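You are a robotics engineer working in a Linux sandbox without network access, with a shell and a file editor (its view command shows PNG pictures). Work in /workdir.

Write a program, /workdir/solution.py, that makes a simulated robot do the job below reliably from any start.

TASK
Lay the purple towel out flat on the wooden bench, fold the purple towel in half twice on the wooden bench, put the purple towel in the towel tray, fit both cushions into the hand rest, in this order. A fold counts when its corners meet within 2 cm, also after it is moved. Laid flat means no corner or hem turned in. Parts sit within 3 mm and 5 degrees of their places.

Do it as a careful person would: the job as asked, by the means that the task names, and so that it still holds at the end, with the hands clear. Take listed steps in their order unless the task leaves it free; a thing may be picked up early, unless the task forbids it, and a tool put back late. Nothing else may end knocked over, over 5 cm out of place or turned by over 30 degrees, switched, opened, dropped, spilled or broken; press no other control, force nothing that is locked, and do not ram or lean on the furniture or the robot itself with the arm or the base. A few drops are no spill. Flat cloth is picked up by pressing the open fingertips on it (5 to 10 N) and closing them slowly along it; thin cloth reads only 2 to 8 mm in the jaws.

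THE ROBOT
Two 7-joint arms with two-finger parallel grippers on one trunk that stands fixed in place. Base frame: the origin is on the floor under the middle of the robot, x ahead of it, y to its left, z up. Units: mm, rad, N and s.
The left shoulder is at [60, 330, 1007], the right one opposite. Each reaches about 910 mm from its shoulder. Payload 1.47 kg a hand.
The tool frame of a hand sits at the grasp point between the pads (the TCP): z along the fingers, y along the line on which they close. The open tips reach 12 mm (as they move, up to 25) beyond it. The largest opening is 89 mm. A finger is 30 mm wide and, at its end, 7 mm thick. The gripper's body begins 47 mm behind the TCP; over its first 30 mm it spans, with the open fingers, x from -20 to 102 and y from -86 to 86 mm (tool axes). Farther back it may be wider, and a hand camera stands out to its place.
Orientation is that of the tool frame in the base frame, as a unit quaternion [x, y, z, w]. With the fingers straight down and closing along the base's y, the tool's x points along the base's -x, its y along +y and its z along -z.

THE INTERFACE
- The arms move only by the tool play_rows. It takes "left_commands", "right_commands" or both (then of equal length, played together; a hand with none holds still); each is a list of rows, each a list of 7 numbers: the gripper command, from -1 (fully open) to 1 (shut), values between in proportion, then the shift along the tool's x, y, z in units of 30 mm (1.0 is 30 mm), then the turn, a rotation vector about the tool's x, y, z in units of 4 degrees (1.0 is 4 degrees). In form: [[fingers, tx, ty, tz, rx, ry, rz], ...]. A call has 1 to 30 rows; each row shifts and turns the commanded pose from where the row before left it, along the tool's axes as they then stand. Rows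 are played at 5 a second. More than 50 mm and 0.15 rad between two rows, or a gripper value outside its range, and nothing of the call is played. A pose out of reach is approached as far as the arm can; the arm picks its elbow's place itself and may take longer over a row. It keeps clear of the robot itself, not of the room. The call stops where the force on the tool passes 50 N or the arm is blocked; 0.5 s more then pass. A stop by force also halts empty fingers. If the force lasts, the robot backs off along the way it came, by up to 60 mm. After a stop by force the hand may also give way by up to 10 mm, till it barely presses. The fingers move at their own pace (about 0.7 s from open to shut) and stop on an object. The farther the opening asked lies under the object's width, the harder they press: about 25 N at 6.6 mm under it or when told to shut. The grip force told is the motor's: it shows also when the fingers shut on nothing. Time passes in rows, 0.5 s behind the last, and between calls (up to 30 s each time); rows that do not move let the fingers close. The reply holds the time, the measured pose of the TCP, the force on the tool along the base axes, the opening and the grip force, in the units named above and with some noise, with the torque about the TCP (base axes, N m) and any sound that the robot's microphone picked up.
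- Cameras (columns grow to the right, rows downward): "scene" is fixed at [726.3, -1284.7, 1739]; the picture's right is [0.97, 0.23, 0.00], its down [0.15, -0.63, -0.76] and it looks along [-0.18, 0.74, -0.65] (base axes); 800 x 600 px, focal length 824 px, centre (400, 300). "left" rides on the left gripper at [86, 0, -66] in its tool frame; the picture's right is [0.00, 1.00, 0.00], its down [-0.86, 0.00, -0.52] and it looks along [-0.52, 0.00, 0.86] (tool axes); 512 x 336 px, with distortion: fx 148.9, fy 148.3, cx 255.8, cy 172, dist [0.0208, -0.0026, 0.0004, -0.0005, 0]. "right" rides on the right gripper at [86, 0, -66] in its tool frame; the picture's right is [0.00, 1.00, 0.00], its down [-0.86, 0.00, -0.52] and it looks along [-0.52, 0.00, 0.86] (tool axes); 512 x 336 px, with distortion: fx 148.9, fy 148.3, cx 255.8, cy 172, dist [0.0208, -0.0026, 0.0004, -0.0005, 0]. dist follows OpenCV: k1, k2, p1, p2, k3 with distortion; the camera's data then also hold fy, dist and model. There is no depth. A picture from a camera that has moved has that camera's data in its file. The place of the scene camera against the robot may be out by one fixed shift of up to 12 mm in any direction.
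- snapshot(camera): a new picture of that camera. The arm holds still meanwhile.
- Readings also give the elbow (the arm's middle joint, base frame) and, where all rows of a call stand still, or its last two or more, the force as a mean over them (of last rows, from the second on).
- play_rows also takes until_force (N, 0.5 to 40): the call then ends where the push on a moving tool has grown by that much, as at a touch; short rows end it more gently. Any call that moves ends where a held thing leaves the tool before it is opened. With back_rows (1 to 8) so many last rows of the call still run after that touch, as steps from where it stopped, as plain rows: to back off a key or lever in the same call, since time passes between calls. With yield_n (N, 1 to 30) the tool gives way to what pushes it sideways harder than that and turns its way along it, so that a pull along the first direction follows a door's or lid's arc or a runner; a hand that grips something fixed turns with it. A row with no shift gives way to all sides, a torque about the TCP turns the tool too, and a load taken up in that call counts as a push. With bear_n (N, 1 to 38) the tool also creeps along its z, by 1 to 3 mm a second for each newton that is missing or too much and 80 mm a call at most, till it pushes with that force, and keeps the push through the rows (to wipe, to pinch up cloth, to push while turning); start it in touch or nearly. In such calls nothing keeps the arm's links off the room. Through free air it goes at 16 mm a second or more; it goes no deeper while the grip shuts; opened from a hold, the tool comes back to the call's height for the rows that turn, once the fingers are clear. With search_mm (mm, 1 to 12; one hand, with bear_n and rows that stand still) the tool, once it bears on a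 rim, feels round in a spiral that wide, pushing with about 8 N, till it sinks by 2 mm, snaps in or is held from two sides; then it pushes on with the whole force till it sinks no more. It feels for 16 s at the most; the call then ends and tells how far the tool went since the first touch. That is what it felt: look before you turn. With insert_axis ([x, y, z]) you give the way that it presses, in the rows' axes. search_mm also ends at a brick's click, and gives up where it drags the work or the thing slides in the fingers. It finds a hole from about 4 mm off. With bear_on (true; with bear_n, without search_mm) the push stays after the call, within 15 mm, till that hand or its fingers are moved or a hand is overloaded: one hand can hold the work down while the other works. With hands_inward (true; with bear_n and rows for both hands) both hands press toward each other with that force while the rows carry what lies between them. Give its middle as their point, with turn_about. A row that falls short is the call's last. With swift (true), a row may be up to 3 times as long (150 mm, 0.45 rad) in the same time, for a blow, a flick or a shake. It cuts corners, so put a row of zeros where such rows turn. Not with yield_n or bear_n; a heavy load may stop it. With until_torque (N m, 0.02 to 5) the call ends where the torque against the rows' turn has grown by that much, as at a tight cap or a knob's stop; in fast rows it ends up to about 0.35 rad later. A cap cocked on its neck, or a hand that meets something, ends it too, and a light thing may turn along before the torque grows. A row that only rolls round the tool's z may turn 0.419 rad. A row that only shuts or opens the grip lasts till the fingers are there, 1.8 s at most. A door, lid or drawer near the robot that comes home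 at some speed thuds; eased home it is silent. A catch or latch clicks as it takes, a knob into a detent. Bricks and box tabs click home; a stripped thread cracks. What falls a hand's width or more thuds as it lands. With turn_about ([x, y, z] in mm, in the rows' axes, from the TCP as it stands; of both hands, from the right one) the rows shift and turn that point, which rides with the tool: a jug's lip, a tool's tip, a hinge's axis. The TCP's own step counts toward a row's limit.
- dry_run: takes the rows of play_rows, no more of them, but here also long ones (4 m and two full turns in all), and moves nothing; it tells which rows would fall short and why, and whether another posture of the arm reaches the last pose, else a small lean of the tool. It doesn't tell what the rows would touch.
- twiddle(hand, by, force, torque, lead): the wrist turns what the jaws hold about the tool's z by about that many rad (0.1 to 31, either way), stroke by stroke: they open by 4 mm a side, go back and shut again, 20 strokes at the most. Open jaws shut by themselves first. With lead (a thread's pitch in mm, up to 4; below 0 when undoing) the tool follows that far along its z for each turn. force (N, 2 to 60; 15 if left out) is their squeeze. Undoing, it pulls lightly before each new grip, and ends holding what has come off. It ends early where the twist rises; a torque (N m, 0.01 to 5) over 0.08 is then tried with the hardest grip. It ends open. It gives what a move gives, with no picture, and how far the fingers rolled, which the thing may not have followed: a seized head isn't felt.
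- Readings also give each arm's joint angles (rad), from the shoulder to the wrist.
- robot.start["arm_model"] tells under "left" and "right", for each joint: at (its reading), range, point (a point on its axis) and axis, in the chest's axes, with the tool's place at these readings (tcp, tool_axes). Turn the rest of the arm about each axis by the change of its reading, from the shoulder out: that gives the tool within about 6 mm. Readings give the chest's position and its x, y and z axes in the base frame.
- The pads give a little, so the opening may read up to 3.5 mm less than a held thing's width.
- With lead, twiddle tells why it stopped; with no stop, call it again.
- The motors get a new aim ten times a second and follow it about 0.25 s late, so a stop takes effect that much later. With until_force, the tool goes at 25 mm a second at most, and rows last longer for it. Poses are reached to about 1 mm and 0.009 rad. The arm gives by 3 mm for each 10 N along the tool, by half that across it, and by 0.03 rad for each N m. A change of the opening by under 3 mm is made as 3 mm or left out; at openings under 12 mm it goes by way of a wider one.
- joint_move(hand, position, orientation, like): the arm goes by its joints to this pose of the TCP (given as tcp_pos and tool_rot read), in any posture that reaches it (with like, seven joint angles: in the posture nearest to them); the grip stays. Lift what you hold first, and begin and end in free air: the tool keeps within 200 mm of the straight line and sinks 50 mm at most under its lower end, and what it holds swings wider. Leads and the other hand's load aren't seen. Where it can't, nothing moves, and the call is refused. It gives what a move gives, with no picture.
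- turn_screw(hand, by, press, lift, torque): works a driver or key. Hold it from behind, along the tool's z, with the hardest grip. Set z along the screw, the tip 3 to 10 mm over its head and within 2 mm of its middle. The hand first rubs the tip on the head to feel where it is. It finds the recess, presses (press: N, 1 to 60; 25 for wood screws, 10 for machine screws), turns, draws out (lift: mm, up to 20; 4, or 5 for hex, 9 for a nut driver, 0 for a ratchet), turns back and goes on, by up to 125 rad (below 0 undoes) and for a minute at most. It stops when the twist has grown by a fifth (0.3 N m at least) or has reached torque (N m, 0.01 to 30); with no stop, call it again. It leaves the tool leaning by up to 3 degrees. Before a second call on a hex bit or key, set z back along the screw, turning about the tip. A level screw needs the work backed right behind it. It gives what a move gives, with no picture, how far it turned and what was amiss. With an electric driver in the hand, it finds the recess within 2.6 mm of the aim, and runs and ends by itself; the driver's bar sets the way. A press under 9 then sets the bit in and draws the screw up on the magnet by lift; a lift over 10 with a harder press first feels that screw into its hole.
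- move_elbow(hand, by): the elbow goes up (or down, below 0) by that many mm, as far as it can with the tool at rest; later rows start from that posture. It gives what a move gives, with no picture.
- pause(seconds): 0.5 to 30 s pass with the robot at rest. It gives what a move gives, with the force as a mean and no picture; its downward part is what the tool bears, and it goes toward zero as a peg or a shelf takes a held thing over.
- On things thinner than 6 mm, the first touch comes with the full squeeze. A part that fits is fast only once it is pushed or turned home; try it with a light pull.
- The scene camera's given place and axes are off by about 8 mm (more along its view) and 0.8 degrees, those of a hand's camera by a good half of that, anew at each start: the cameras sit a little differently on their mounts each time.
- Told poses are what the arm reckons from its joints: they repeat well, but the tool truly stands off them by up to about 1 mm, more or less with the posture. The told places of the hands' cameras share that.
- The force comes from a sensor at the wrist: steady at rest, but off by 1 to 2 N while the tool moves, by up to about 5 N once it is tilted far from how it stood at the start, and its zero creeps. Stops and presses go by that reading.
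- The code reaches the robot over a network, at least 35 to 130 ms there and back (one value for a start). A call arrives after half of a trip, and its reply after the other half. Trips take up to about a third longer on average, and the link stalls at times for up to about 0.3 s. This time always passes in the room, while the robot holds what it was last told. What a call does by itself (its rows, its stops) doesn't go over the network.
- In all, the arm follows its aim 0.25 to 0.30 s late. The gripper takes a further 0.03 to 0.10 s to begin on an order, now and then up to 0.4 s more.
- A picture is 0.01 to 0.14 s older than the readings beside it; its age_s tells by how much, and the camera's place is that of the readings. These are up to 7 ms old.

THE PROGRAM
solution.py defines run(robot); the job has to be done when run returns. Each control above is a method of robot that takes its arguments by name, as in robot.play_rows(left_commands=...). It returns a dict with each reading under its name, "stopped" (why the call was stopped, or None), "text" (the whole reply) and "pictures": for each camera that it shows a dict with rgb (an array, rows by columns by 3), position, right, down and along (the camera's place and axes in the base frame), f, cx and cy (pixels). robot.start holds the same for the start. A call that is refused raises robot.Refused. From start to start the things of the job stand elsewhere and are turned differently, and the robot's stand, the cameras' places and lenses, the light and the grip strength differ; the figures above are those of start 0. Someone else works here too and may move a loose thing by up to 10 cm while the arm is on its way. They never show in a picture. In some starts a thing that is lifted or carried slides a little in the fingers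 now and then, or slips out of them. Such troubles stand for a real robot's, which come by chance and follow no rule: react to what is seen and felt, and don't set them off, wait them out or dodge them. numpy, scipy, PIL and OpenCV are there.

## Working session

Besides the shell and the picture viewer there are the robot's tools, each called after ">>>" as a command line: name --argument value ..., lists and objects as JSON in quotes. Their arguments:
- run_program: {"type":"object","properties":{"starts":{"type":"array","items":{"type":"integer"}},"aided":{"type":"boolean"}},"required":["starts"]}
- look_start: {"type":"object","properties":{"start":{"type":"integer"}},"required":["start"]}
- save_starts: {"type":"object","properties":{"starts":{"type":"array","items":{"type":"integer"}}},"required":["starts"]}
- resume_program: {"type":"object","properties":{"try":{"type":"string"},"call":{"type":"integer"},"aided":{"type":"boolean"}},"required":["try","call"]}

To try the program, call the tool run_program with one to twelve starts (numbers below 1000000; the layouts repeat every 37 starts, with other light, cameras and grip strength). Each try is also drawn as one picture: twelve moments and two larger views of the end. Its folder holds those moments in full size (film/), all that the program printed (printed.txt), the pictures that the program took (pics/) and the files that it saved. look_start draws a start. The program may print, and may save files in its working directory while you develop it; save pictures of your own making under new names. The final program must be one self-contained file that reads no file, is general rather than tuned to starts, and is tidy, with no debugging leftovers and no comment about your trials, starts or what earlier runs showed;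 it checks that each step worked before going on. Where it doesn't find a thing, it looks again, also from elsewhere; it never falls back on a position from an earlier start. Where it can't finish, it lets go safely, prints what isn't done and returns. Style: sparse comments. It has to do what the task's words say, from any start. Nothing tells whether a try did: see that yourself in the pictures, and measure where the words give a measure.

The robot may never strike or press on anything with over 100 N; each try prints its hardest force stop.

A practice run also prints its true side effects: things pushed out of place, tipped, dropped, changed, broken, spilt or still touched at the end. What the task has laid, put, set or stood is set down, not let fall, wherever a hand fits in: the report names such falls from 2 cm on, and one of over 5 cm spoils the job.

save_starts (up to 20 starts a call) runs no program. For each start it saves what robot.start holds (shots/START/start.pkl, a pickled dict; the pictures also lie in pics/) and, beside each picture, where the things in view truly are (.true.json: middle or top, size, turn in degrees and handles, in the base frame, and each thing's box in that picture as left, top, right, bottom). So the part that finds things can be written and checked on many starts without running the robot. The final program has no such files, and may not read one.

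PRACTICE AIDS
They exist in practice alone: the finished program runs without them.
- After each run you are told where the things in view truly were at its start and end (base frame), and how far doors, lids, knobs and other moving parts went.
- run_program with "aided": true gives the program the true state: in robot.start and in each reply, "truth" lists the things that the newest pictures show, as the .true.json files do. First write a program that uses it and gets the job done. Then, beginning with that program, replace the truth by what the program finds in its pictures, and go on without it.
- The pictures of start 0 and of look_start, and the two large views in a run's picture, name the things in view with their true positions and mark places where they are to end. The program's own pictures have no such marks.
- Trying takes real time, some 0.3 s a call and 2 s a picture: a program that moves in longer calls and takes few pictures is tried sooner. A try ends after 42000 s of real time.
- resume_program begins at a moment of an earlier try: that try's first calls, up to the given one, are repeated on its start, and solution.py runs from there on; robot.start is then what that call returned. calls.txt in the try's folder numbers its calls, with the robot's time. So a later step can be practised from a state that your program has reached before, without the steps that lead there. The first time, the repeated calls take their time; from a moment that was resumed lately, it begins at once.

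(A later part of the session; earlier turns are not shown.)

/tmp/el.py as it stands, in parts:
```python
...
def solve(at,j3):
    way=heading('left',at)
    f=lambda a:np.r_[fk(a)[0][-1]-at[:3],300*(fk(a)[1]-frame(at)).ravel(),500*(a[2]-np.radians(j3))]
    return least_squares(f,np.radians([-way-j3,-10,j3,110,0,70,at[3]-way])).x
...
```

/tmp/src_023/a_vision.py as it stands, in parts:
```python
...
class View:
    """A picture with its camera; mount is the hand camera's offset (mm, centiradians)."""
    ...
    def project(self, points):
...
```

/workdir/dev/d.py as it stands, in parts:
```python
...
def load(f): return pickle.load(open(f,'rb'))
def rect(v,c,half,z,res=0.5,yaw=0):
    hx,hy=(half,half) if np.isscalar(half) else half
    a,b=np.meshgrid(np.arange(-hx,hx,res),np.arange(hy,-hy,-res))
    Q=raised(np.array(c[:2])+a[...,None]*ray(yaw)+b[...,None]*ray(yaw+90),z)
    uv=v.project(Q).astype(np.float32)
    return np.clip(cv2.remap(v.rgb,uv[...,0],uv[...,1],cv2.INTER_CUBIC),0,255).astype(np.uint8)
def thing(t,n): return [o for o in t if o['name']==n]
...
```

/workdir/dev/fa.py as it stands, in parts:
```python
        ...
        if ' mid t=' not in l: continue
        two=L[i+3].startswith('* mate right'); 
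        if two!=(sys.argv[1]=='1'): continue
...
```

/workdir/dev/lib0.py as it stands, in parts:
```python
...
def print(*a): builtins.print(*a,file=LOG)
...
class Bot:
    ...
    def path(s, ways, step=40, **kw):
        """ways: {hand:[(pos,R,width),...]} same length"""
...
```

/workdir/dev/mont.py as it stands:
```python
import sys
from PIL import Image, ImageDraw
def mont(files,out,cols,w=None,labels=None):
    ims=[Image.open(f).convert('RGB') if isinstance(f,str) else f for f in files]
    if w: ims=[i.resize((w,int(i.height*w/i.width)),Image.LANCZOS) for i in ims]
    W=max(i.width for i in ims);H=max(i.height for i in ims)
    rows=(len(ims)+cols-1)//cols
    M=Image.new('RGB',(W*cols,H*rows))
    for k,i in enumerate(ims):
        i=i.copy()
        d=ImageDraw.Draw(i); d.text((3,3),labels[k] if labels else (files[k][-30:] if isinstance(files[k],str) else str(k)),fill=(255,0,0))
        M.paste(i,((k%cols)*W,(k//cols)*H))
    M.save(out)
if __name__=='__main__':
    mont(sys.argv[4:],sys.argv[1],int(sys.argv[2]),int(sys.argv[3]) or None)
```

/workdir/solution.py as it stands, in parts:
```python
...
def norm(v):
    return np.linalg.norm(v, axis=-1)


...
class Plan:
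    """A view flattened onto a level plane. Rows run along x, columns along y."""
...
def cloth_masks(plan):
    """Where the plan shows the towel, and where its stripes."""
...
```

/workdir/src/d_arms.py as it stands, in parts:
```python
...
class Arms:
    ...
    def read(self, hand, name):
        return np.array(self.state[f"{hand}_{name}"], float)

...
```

```bash
cd /workdir; for s in 0 3 5 8 12 13 14 19 21 23 24 34; do echo "== $s $(grep '^V' runs/027_start$s/log.txt) $(grep '^\* lean' runs/027_start$s/log.txt | tail -1)"; grep "^S \(shut\|turned\|gate\|over\|last\)\|TXT\|Error\|STOWED [^a]" runs/027_start$s/log.txt | sed 's/spread //; s/ at \[[^]]*\]//; s/, /,/g' | cut -c1-200; done
```

```text
== 0  * lean 16
   TXT[8] ['touch']
   TXT[76] ['touch']
   TXT[81] elbow [ 291.   350.1 1194.1] [692.2 230.6 870. ] [-11.4  42.   29.5  78.1 -21.5  65.2 155.6]
   TXT[88] elbow [ 308.9  346.1 1169.1] [685.4 223.9 776.3] [ -8.7  47.6  24.6  83.8 -22.6  53.4 -27.9]
   TXT[89] elbow [ 312.9  346.1 1163. ] [686.6 223.8 764.7] [ -8.4  49.1  24.2  83.3 -22.8  52.4 -28. ]
   TXT[92] ['touch']
STOWED time
== 3 V 75 0 * lean 22
   TXT[7] ['touch']
   TXT[33] ['touch']
   TXT[38] elbow [ 291.9  346.  1193. ] [691.2 217.  869.5] [-10.3  42.2  29.7  78.1 -21.9  65.  157.2]
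S shut 22 [[8,0],[5,12],[-1,20]] z [5,12,20,24] top 51.0
S turned 31 [[4,-7],[14,2],[23,17]] z [4,12,20,24] top 70.0
S gate 37 [[2,-16],[11,-4],[23,15]] z [4,11,15,13] top 118.0
S over 35 [[4,-25],[11,-15],[22,5]] z [9,15,20,19] top 118.0
S last 33 [[-2,-26],[9,-22],[24,-6]] z [10,15,25,28] top 44.0
== 5 V 90 0 * lean 16
   TXT[8] ['touch']
   TXT[30] ['touch']
   TXT[43] ['touch']
   TXT[48] elbow [ 291.1  348.9 1194.1] [689.8 229.4 869. ] [-11.2  42.1  29.3  78.  -21.3  65.7 155.5]
S shut 21 [[2,0],[6,-5],[-4,13]] z [3,9,13,29] top 59.0
S turned 21 [[0,-1],[-2,-4],[10,13]] z [3,9,14,27] top 76.0
S gate 38 [[7,-11],[3,-6],[14,26]] z [3,12,11,11] top 138.0
S over 36 [[3,-17],[-1,-10],[14,17]] z [7,16,15,15] top 139.0
S last 35 [[0,-18],[-4,-7],[16,13]] z [7,14,15,26] top 45.0
== 8 V 90 0 * lean 22
   TXT[8] ['touch']
   TXT[36] ['touch']
   TXT[50] ['touch']
   TXT[55] elbow [ 290.   350.  1195.1] [690.8 230.7 872. ] [-11.3  41.9  29.3  77.8 -21.   65.9 155.2]
   TXT[63] elbow [ 312.9  346.  1162.9] [691.5 224.8 775.4] [ -8.6  49.   24.9  81.6 -23.1  54.4 109.8]
   TXT[64] elbow [ 315.9  346.1 1158.9] [692.1 225.5 766.4] [ -8.3  50.   24.4  81.3 -23.3  53.6 109.8]
   TXT[67] elbow [ 304.   348.  1175.9] [671.5 225.5 768. ] [ -9.4  45.9  24.5  88.4 -23.1  50.5 111. ]
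   TXT[70] elbow [ 203.1  347.  1267. ] [566.6 231.1 848. ] [-17.3  19.8  30.2 115.4 -13.   48.3 107.8]
S shut 20 [[7,1],[6,11],[-2,19]] z [3,9,17,28] top 53.0
S turned 32 [[4,-7],[13,-1],[22,19]] z [3,9,17,27] top 73.0
S gate 45 [[5,-17],[10,-1],[20,25]] z [3,11,19,12] top 134.0
S over 49 [[7,-24],[12,-4],[21,23]] z [7,13,20,14] top 134.0
S last 41 [[-2,-23],[11,-15],[26,7]] z [8,13,23,29] top 44.0
== 12 V 70 14 * lean 20
   TXT[8] ['touch']
   TXT[33] ['touch']
   TXT[46] ['touch']
   TXT[51] elbow [ 290.8  351.  1194.1] [691.9 233.8 868.7] [-11.4  42.1  29.3  78.  -21.8  65.4 155.8]
   TXT[62] elbow [ 305.  347. 1175.] [673.7 224.9 767.6] [ -8.9  46.2  23.8  87.9 -21.6  50.3 110.4]
S shut 12 [[6,-5],[4,-3],[7,7]] z [3,11,17,29] top 50.0
S turned 16 [[-2,-7],[0,-3],[12,0]] z [3,12,17,28] top 63.0
S gate 18 [[-4,-7],[-2,-2],[9,5]] z [3,8,13,20] top 107.0
S over 19 [[-3,-12],[-3,-8],[10,2]] z [7,13,19,23] top 108.0
S last 20 [[-5,-13],[-3,-10],[14,-6]] z [7,15,21,31] top 47.0
== 13 V 70 14 * lean 10
   TXT[8] ['touch']
   TXT[31] ['touch']
   TXT[36] elbow [ 292.1  348.  1193. ] [690.9 224.6 869.9] [-10.8  42.2  29.5  77.8 -21.5  65.6 156.7]
   TXT[47] ['touch']
S shut 22 [[13,0],[10,14],[1,19]] z [5,15,19,29] top 56.0
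S turned 32 [[3,-13],[16,-7],[26,9]] z [4,15,18,26] top 79.0
S gate 38 [[1,-15],[14,-7],[27,13]] z [4,15,14,13] top 124.0
S over 49 [[-1,-22],[12,-9],[29,17]] z [8,17,14,14] top 124.0
S last 40 [[-2,-25],[13,-17],[29,1]] z [9,20,22,29] top 49.0
== 14 V 75 0 * lean 18
   TXT[8] ['touch']
   TXT[31] ['touch']
   TXT[49] elbow [ 291.  350. 1193.] [692.8 231.1 870.3] [-11.4  42.2  29.6  77.7 -21.7  65.5 155.7]
   TXT[59] ['touch']
S shut 25 [[14,7],[25,2],[8,15]] z [3,13,17,22] top 54.0
S turned 25 [[14,-8],[13,-19],[18,5]] z [3,13,17,19] top 61.0
S gate 30 [[8,-15],[5,-30],[10,-1]] z [3,10,10,13] top 114.0
S over 52 [[14,-33],[8,-51],[15,-24]] z [26,17,17,18] top 113.0
S last 61 [[6,-43],[-2,-61],[10,-36]] z [15,18,19,24] top 51.0
== 19 V 75 0 * lean 16
   TXT[8] ['touch']
   TXT[31] ['touch']
   TXT[44] ['touch']
   TXT[49] elbow [ 291.   347.8 1194.1] [691.6 224.4 871.4] [-10.9  42.1  29.8  77.8 -21.9  65.6 156.3]
S shut 15 [[5,5],[7,8],[-2,15]] z [3,9,16,27] top 53.0
S turned 23 [[6,-2],[11,-1],[18,15]] z [3,9,17,26] top 73.0
S gate 30 [[5,-9],[9,-4],[17,19]] z [3,9,15,12] top 120.0
S over 35 [[7,-22],[11,-15],[20,11]] z [9,13,17,14] top 120.0
S last 32 [[2,-24],[9,-22],[23,0]] z [9,13,20,27] top 44.0
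== 21 V 90 0 * lean 14
   TXT[7] ['touch']
   TXT[29] ['touch']
   TXT[47] elbow [ 291.1  350.  1193.8] [691.4 230.9 872. ] [-11.4  42.   29.5  77.8 -21.3  65.7 155.1]
   TXT[57] ['touch']
S shut 13 [[7,-3],[3,-5],[-3,5]] z [3,10,16,28] top 48.0
S turned 15 [[1,-8],[-3,-5],[6,6]] z [3,10,16,27] top 63.0
S gate 27 [[2,-12],[-3,-6],[5,15]] z [3,6,7,13] top 130.0
S over 29 [[2,-15],[-4,-8],[7,14]] z [7,12,12,16] top 130.0
S last 24 [[-1,-16],[-4,-7],[13,4]] z [8,14,19,31] top 42.0
== 23  
   TXT[8] ['touch']
   TXT[31] ['touch']
   TXT[49] ['touch']
   TXT[50] ['stopped in row 5 (right hand): the force on the tool passed its limit at 55 N (the readings are from after the stop) (hand on the other arm); the commanded pose is now the measured one']
   TXT[78] ['touch']
   TXT[95] ['touch']
   TXT[111] ['touch']
   TXT[127] ['touch']
STOWED time
== 24 V 70 14 * lean 16
   TXT[8] ['touch']
   TXT[31] ['touch']
   TXT[48] ['touch']
   TXT[50] elbow [ 313.   348.9 1163.1] [693.2 229.1 776.8] [ -9.3  49.2  25.4  81.2 -23.4  54.8 -22.9]
   TXT[51] elbow [ 293.9  347.  1189.8] [692.3 228.4 851.3] [-10.   42.9  27.1  79.1 -20.4  62.8 -24.6]
   TXT[52] elbow [ 289.9  346.  1194.8] [692.2 228.7 870.3] [-10.   41.7  27.4  77.9 -19.7  65.  -25. ]
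S shut 39 [[5,9],[33,-3],[-1,17]] z [7,11,18,16] top 50.0
S turned 39 [[10,0],[12,-29],[16,10]] z [8,12,21,16] top 59.0
S gate 34 [[12,-6],[11,-12],[26,19]] z [8,21,46,11] top 109.0
S over 38 [[13,-13],[12,-26],[25,10]] z [23,32,51,33] top 109.0
S last 50 [[11,-14],[9,-36],[27,11]] z [12,15,18,22] top 49.0
== 34 V 70 14 * lean 22
   TXT[7] ['touch']
   TXT[32] ['touch']
   TXT[60] elbow [ 286.   353.2 1199. ] [688.6 245.  869.9] [-12.1  40.7  28.   79.8 -19.9  64.5 108.2]
   TXT[61] elbow [ 308.1  353.  1169. ] [688.3 246.1 775.2] [-10.3  47.6  24.   83.8 -22.1  53.4 110.1]
   TXT[62] elbow [ 312.   352.  1163.9] [689.6 246.3 766.4] [ -9.8  48.8  23.5  83.2 -22.3  52.7 110.1]
   TXT[65] elbow [ 299.9  356.1 1181. ] [669.5 245.9 768. ] [-11.2  44.8  23.9  90.2 -21.8  49.4 110.5]
   TXT[68] elbow [ 199.   348.1 1269. ] [564.3 247.  846.4] [-17.9  18.9  28.9 116.6 -12.3  47.7 107.8]
S shut 32 [[21,-1],[10,11],[3,25]] z [5,15,13,31] top 48.0
S last 30 [[20,-1],[10,11],[4,24]] z [5,15,14,30] top 37.0
```

```bash
cd /workdir; sed -i "s/two=L\[i+3\].startswith/two=L[i+3].startswith/" dev/fa.py; python3 dev/fa.py 1 027 | sort -k2,2 -s;  python3 dev/fa.py 2 027
```

```text
027_0   l w 4.4 est[-3.1 -1 ] tcp[ 26 -21] flap[ 11  11 -24] open[ 2 -6] end[ 2 -6] mv [12  1]
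027_3   l w 4.4 est[-6.9  1.5] tcp[ 28 -16] flap[  6  12 -12] open[4 1] end[7 0] mv [2 1]
027_5   l w 3.6 est[-5.7  0.4] tcp[ 30 -26] flap[  7   9 -16] open[ -1 -13] end[  0 -12] mv [4 8]
027_0   r w 3.6 est[-5.2  1.5] tcp[28 13] flap[ 4 -4 -9] open[6 0] end[7 0] mv [-1  3]
027_3   r w 5.3 est[-3.9  0.2] tcp[33 13] flap[ 10 -12 -22] open[9 0] end[9 0] mv [-5  2]
027_5   r w 4.4 est[-3.1 -2 ] tcp[31  7] flap[ 10 -12 -23] open[1 2] end[2 1] mv [-2  7]
027_12  l w 4.4 est[-7.5  1.8] tcp[ 17 -18] flap[  9  12 -17] open[-11  -8] end[-7 -7] mv [12  0]
027_13  l w 4.4 est[-7.2  1.7] tcp[ 35 -13] flap[ 3  2 -7] open[ 5 -7] end[ 7 -7] mv [-2  0]
027_14  l w 5.9 est[-5.2 -0.4] tcp[ 35 -20] flap[ 10  12 -22] open[20 -4] end[20 -4] mv [0 0]
027_19  l w 4.0 est[-7.3  1 ] tcp[ 32 -17] flap[  5   3 -10] open[ 9 -1] end[10 -2] mv [1 1]
027_21  l w 4.3 est[-4.6 -1.4] tcp[ 38 -20] flap[ 11  14 -23] open[-24 -18] end[ 3 -8] mv [-47  -6]
027_24  l w 3.6 est[-3.8 -0.3] tcp[ 36 -19] flap[ 10  12 -23] open[28  1] end[28  1] mv [1 0]
027_12  r w 5.2 est[-3  -0.6] tcp[31 10] flap[  9 -10 -22] open[ 8 -4] end[ 9 -3] mv [-1  2]
027_13  r w 4.0 est[-1   0.1] tcp[32 16] flap[ 12 -13 -25] open[16 -1] end[17  1] mv [-3 -1]
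027_14  r w 3.6 est[-2.3 -0.1] tcp[28 14] flap[ 2 -6 -6] open[14  7] end[13  8] mv [ 2 -1]
027_19  r w 4.0 est[-4.6 -0.5] tcp[29 14] flap[-1  1  0] open[4 4] end[4 4] mv [-1  1]
027_21  r w 4.0 est[-2.6 -1.3] tcp[30 14] flap[ 10  -7 -22] open[17  4] end[10  4] mv [7 0]
027_24  r w 3.2 est[-5.5  0.9] tcp[18 15] flap[ 3 -5 -9] open[4 8] end[5 8] mv [9 1]
027_0   l w 9.2 est[ -2  -14.8] tcp[31 27] flap[-30   8 -12] open[ -2 -16] end[ -1 -16] flap[-26  16 -25] open[-5 -2] end[-4 -2] mv [-3  4]
027_3   l w13.6 est[-0.1 -9 ] tcp[32 37] flap[-25  10  -6] open[ 5 13] end[ 6 14] flap[-27  23 -14] open[-2 19] end[-1 20] mv [ 0 -2]
027_5   l w 7.6 est[-2  -9.5] tcp[30 37] flap[-17  -3   6] open[ 1 -3] end[ 5 -4] flap[-28  10 -19] open[-6 15] end[-2 14] mv [-5  2]
027_8   l w 7.5 est[-0.8 -8 ] tcp[30 38] flap[-22   1   7] open[ 6 10] end[ 6 10] flap[-18  10 -10] open[-2 18] end[-2 18] mv [0 0]
027_12  l w11.6 est[  1.8 -10.4] tcp[36 29] flap[-26  -3   6] open[ 3 -4] end[ 3 -3] flap[-22  11 -16] open[6 6] end[6 7] mv [0 6]
027_13  l w 8.1 est[  2.3 -10.3] tcp[30 48] flap[-17  -2   5] open[10 14] end[ 9 14] flap[-29   8 -22] open[ 1 19] end[ 0 19] mv [ 2 -4]
027_14  l w 7.6 est[ 1.9 -0.9] tcp[34 44] flap[-7 -1  8] open[24  2] end[24  2] flap[-27   8 -18] open[ 7 13] end[ 7 13] mv [-1  4]
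027_19  l w12.4 est[ 0.2 -6.7] tcp[30 44] flap[-20   1   2] open[7 7] end[6 8] flap[-21   7  -8] open[-2 13] end[-3 14] mv [ 1 -2]
027_21  l w 7.2 est[  2.2 -13.8] tcp[24 38] flap[-24  -7   7] open[ 3 -4] end[ 3 -4] flap[-29   4 -21] open[-3  5] end[-3  5] mv [0 2]
027_24  l w 6.9 est[-2.7 -4.7] tcp[29 40] flap[5 1 4] open[33 -3] end[32 -4] flap[-31  10 -22] open[-3 21] end[-1 17] mv [-3  3]
027_34  l w11.5 est[  0.7 -12.4] tcp[33 36] flap[-18  -2   4] open[11  9] end[10 11] flap[-30  14 -21] open[ 2 17] end[ 1 19] mv [ 0 -2]
```

```bash
cd /workdir; grep -n -B9 -A3 "TXT\[50\]" runs/027_start23/log.txt | cut -c1-260; cat > /tmp/v1.py <<'E'
exec(open('/workdir/dev/d.py').read())
ims=[];labs=[]
for d in sys.argv[2:]:
  for tag in ('press','shut','down','opened','released'):
    f=sorted(glob.glob('/workdir/runs/%s/c*_%s%s.pkl'%(d,tag,sys.argv[1])))[-1]
    p,t,m,at=load(f); v=View(p,m); im=np.ascontiguousarray(p['rgb'])
    for q in thing(t,'purple towel')[0]['own_corners']:
        u=v.project(np.array(q,float)); cv2.circle(im,(int(u[0]),int(u[1])),2,(255,0,0),-1)
    ims.append(Image.fromarray(im[60:280,126:386])); labs.append(d[9:]+' '+tag)
mont(ims,'/workdir/view/a.png',5,300,labs)
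E
python3 /tmp/v1.py 1l 027_start24 027_start14 027_start0 027_start12 027_start21
```

```text
57-[46] press t=93.6 wall=845 l [ 433.7  165.1  765.3 -131.3    0.2   -0.2] sw1 F[-1.  -0.5  3.8] w55.4 g0 r [457.8   2.  765.6 -61.8   0.7   0.1] sw4 F[ 0.  -0.1  4.2] w56.2 g0
58-       T [[423, 173, 743], [454, -166, 756], [597, -91, 743], [697, 185, 743]] open 0.71 top 778
59-[47] shut t=100.0 wall=959 l [ 454.2  147.7  768.1 -131.2    0.2   -0.1] sw1 F[-0.9 -0.2  6.3] w4.3 g4 r [480.5  14.7 769.4 -61.6   0.6   0.3] sw4 F[-0.5  0.   6.1] w6.1 g14
60-       T [[453, 148, 742], [454, -166, 756], [597, -91, 743], [694, 188, 743]] open 0.67 top 779
61-[48] lifted t=103.2 wall=1018 l [ 345.1   51.1 1057.   -72.   -17.3    1.6] sw0 F[-40.1   0.4  11.4] w4.3 g4 r [ 378.8  -87.9 1045.9 -102.6  -29.2    0.9] sw0 F[ 41.   -2.  -11.9] w4.7 g28
62-       T [[336, 51, 1032], [276, -102, 877], [438, -179, 743], [299, 55, 779]] open 0.19 top 1045
63-   TXT[49] ['touch']
64-[49] taut t=104.2 wall=1033 l [ 344.3   51.8 1057.8  -72.8  -17.     1.4] sw1 F[0.1 0.7 0.6] w4.3 g4 r [ 378.5  -88.5 1044.6 -102.2  -29.1    0.3] sw0 F[ 0.7 -1.1 -0.8] w4.7 g28
65-       T [[336, 51, 1033], [301, -85, 869], [442, -166, 743], [340, 62, 779]] open 0.16 top 1044
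66:   TXT[50] ['stopped in row 5 (right hand): the force on the tool passed its limit at 55 N (the readings are from after the stop) (hand on the other arm); the commanded pose is now the measured one']
67-[50] laid t=105.6 wall=1052 l [ 349.3   44.6 1023.8  -64.8  -13.7    0.4] sw1 F[-0.8 -0.7  0.1] w4.3 g4 r [ 394.2  -90.7 1013.3 -107.8  -26.1    1.4] sw0 F[ 1.6 -2.1  0.6] w4.7 g28
68-       T [[342, 44, 998], [315, -76, 837], [444, -163, 744], [361, 53, 745]] open 0.15 top 1012
69-[51] opened t=108.0 wall=1071
```

View /workdir/view/a.png

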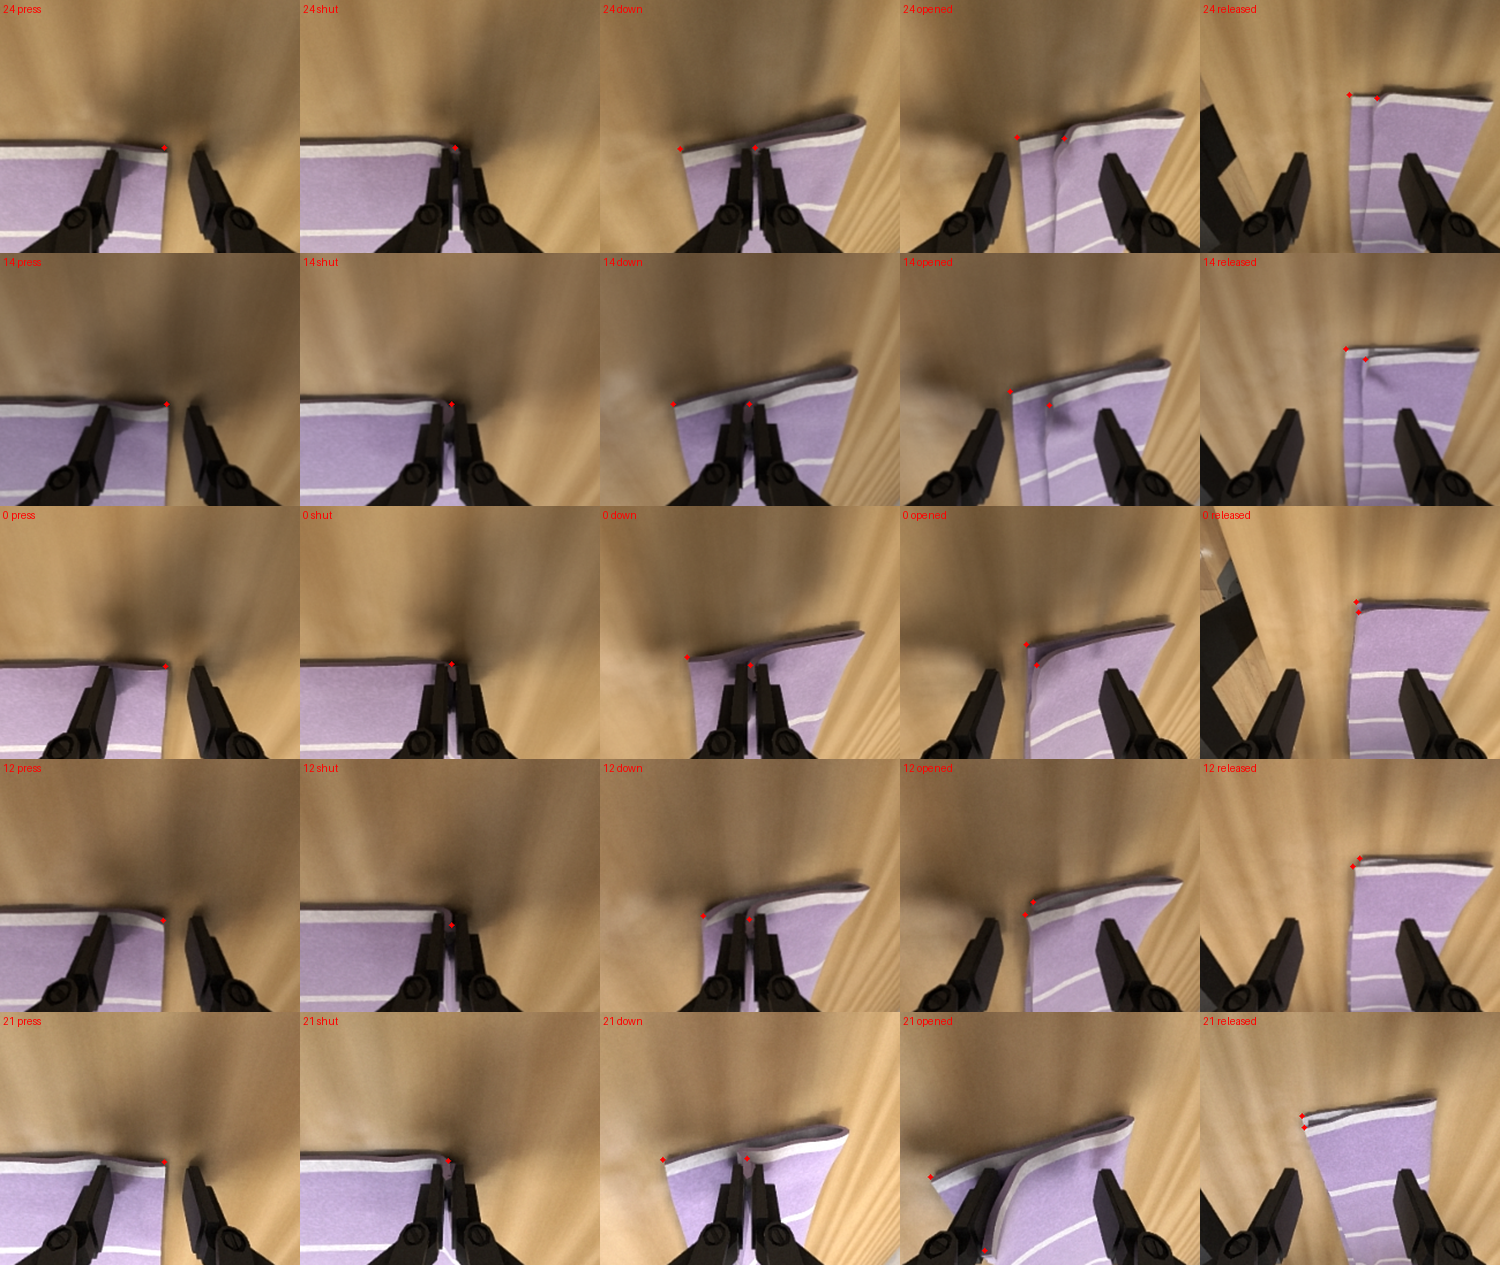

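```bash
cd /workdir; python3 /tmp/v1.py 2l 027_start0 027_start3 027_start5 027_start8 027_start34
```

```text
(no output)
```

View /workdir/view/a.png

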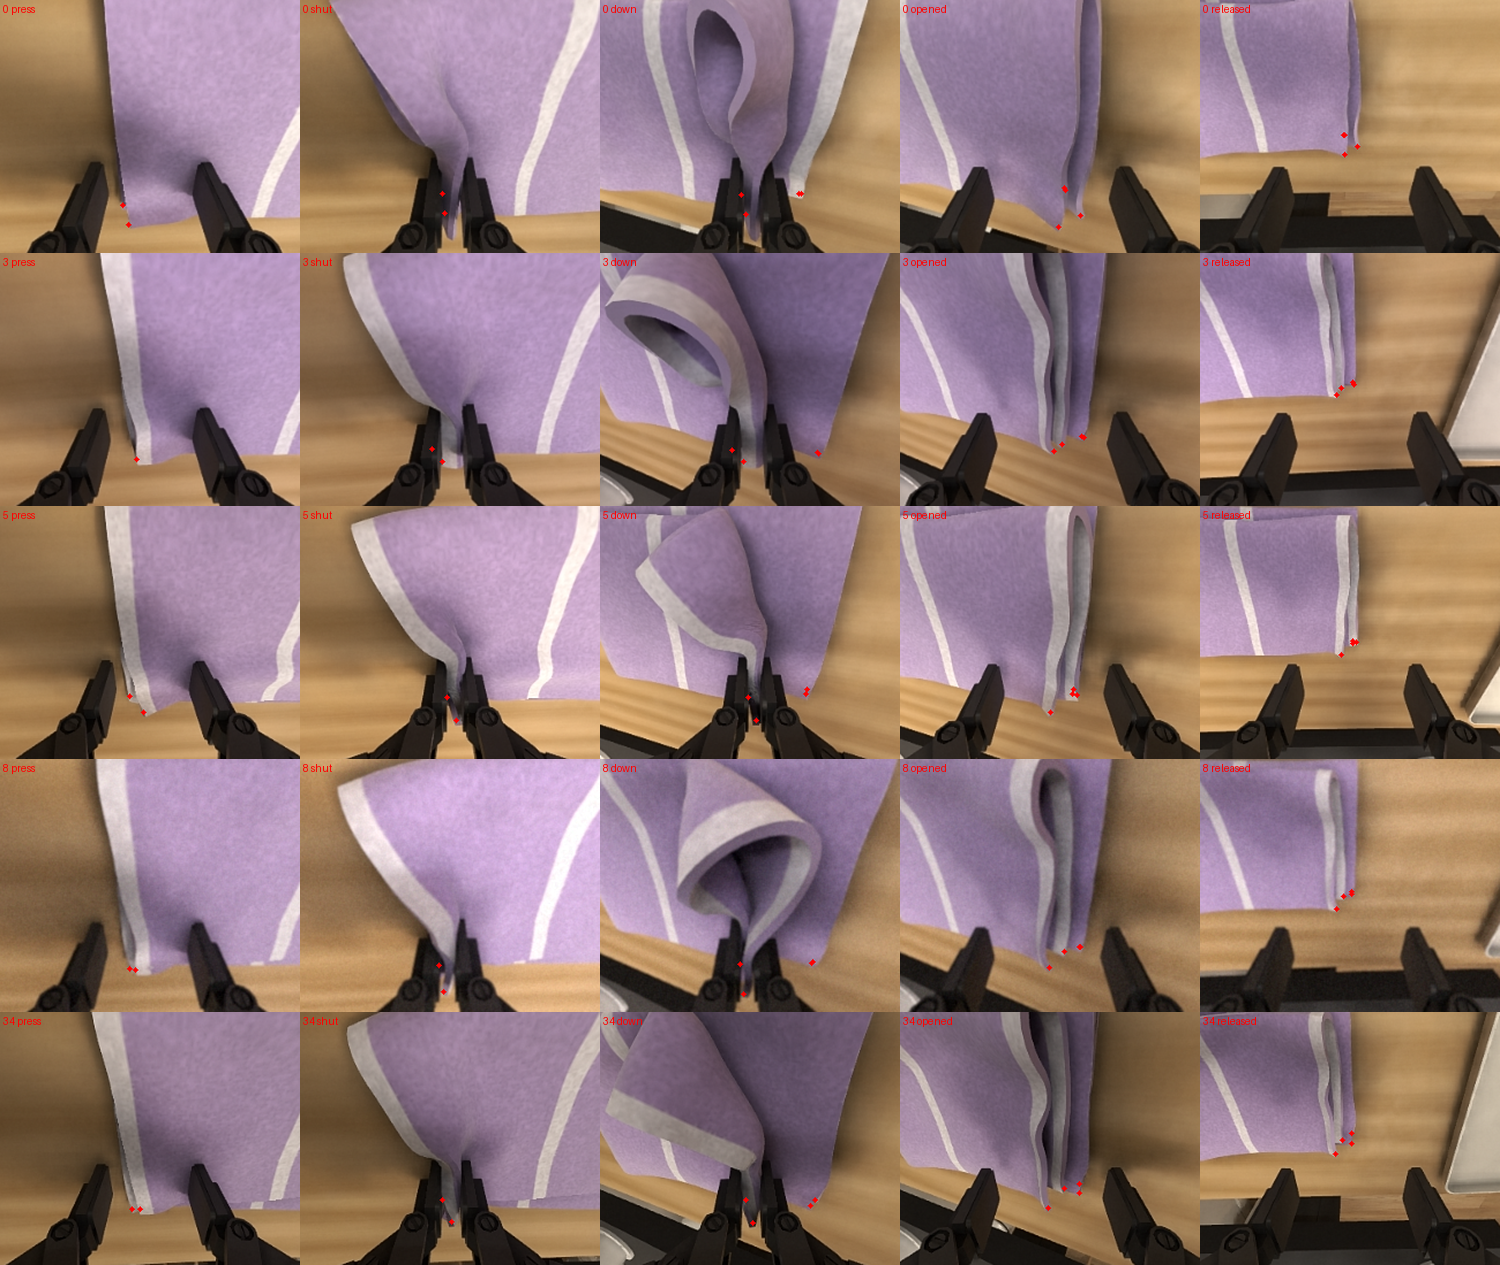

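```bash
cd /workdir; grep -c "bias=6" runs/023_start6/solution.py; cat > /tmp/v2.py <<'E'
exec(open('/workdir/dev/d.py').read())
np.set_printoptions(precision=1)
def corner2(view, z, guess, outs):
    plan = Plan(view, guess - 60, guess + 60, z, 0.5)
    offsets = (plan.xy[cloth_masks(plan)[0]] - guess) @ np.transpose(outs)
    reach = np.zeros(2)
    for _ in range(2):
        for k in (0, 1):
            band = offsets[(np.abs(offsets[:, 1 - k] - reach[1 - k] + 14) < 6) & (offsets[:, k] < 30), k]
            if len(band) < 400: return guess*np.nan
            reach[k] = np.sort(band)[-96] + 2
    return guess + np.linalg.solve(outs, reach)
ims=[];labs=[]
for tag in ('1l','1r','2l'):
  E=[]
  for f in sorted(glob.glob('/workdir/runs/027*/c*_down%s.pkl'%tag)):
    p,t,m,at=load(f); v=View(p,m); C=np.array(thing(t,'purple towel')[0]['own_corners'],float)
    n=int(tag[0]); outs=np.array([[-1,0],[0,1 if tag=='1l' else -1.]])
    way=outs[0] if n==1 else outs[1]
    g=at[:2]+way*32+(outs[1]*17 if n==1 else outs[0]*30)
    idx=np.argsort(norm(C[:,:2]-g)+3*np.abs(C[:,2]-745))[:n]; mates=C[idx,:2]; true=(mates@outs.T).max(0)@outs
    est=corner2(v,740+6*n-1,g,outs); E.append(est-true)
    s=''
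    if n==2:
        pl=Plan(v,at[:2]+(-60,15),at[:2]+(30,110),763,0.5); pale=cloth_masks(pl)[1]
        sel=pl.xy[pale&(np.abs(pl.xy[...,0]-at[0]+8)<12)]
        p2,t2,_,_=load(glob.glob(os.path.dirname(f)+'/c*_released2l.pkl')[-1]); R=np.array(thing(t2,'purple towel')[0]['own_corners'],float)
        held=[k for k in range(4) if k not in idx]; held.sort(key=lambda k:R[k,2]); st=np.median(sel[:,1])
        s='white %d stripe-top %.1f stripe-third %.1f  stripe-tcp %.1f lean %d'%(held[0] in (0,3),st-R[held[1],1],st-R[held[0],1],st-at[1],at[5])
        ims.append(Image.fromarray(rect(v,at[:2]+(0,15),(70,90),763,0.5,0))); labs.append(f[17:25])
        print(f[17:25],est-true,s)
  print(tag,np.array(E).T,np.nanmean(E,0),np.nanstd(E,0))
mont(ims,'/workdir/view/a.png',6,240,labs)
E
python3 /tmp/v2.py
```

```text
1
1l [[-1.3 -2.9 -2.7 -2.2 -3.3 -3.1 -1.2 -3.8 -2.4 -1.1 -4.6]
 [ 0.  -1.6  3.8 -0.4  3.  -1.5 -3.2  0.2  0.3 -1.8 -0.8]] [-2.6 -0.2] [1.1 2. ]
1r [[-3.  -0.3 -1.7  0.5 -1.6 -1.2 -2.1 -0.2 -0.8 -1.6 -2.3]
 [ 3.8 -2.2 -0.9 -1.7 -1.3 -2.6 -1.1 -1.9 -4.3 -4.7 -2.1]] [-1.3 -1.7] [1.  2.1]
_start0/ [ 9.3 -0.6] white 0 stripe-top 85.4 stripe-third 99.4  stripe-tcp 56.0 lean 15
_start12 [ 0.5 -4.9] white 1 stripe-top 99.1 stripe-third 109.1  stripe-tcp 76.0 lean 20
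_start13 [ 2.5 -3.3] white 1 stripe-top 102.7 stripe-third 107.7  stripe-tcp 73.5 lean 9
_start14 [ 5.1 -0.1] white 1 stripe-top 81.9 stripe-third 92.9  stripe-tcp 50.5 lean 18
_start19 [ 2.2 -0.6] white 1 stripe-top 111.4 stripe-third 117.4  stripe-tcp 80.5 lean 16
_start21 [ 0.4 -1.3] white 1 stripe-top 102.2 stripe-third 111.2  stripe-tcp 69.5 lean 13
_start24 [-1.7 -3.1] white 1 stripe-top 92.9 stripe-third 71.9  stripe-tcp 47.5 lean 15
_start3/ [ 0.9 -3.8] white 1 stripe-top 102.7 stripe-third 108.7  stripe-tcp 85.0 lean 22
_start34 [ 3.6 -2.9] white 1 stripe-top 103.1 stripe-third 111.1  stripe-tcp 84.0 lean 22
_start5/ [-2.8 -2.7] white 1 stripe-top 95.8 stripe-third 113.8  stripe-tcp 74.0 lean 15
_start8/ [ 4.8 -4.1] white 1 stripe-top 101.4 stripe-third 109.4  stripe-tcp 81.0 lean 22
2l [[ 9.3  0.5  2.5  5.1  2.2  0.4 -1.7  0.9  3.6 -2.8  4.8]
 [-0.6 -4.9 -3.3 -0.1 -0.6 -1.3 -3.1 -3.8 -2.9 -2.7 -4.1]] [ 2.3 -2.5] [3.2 1.5]
```

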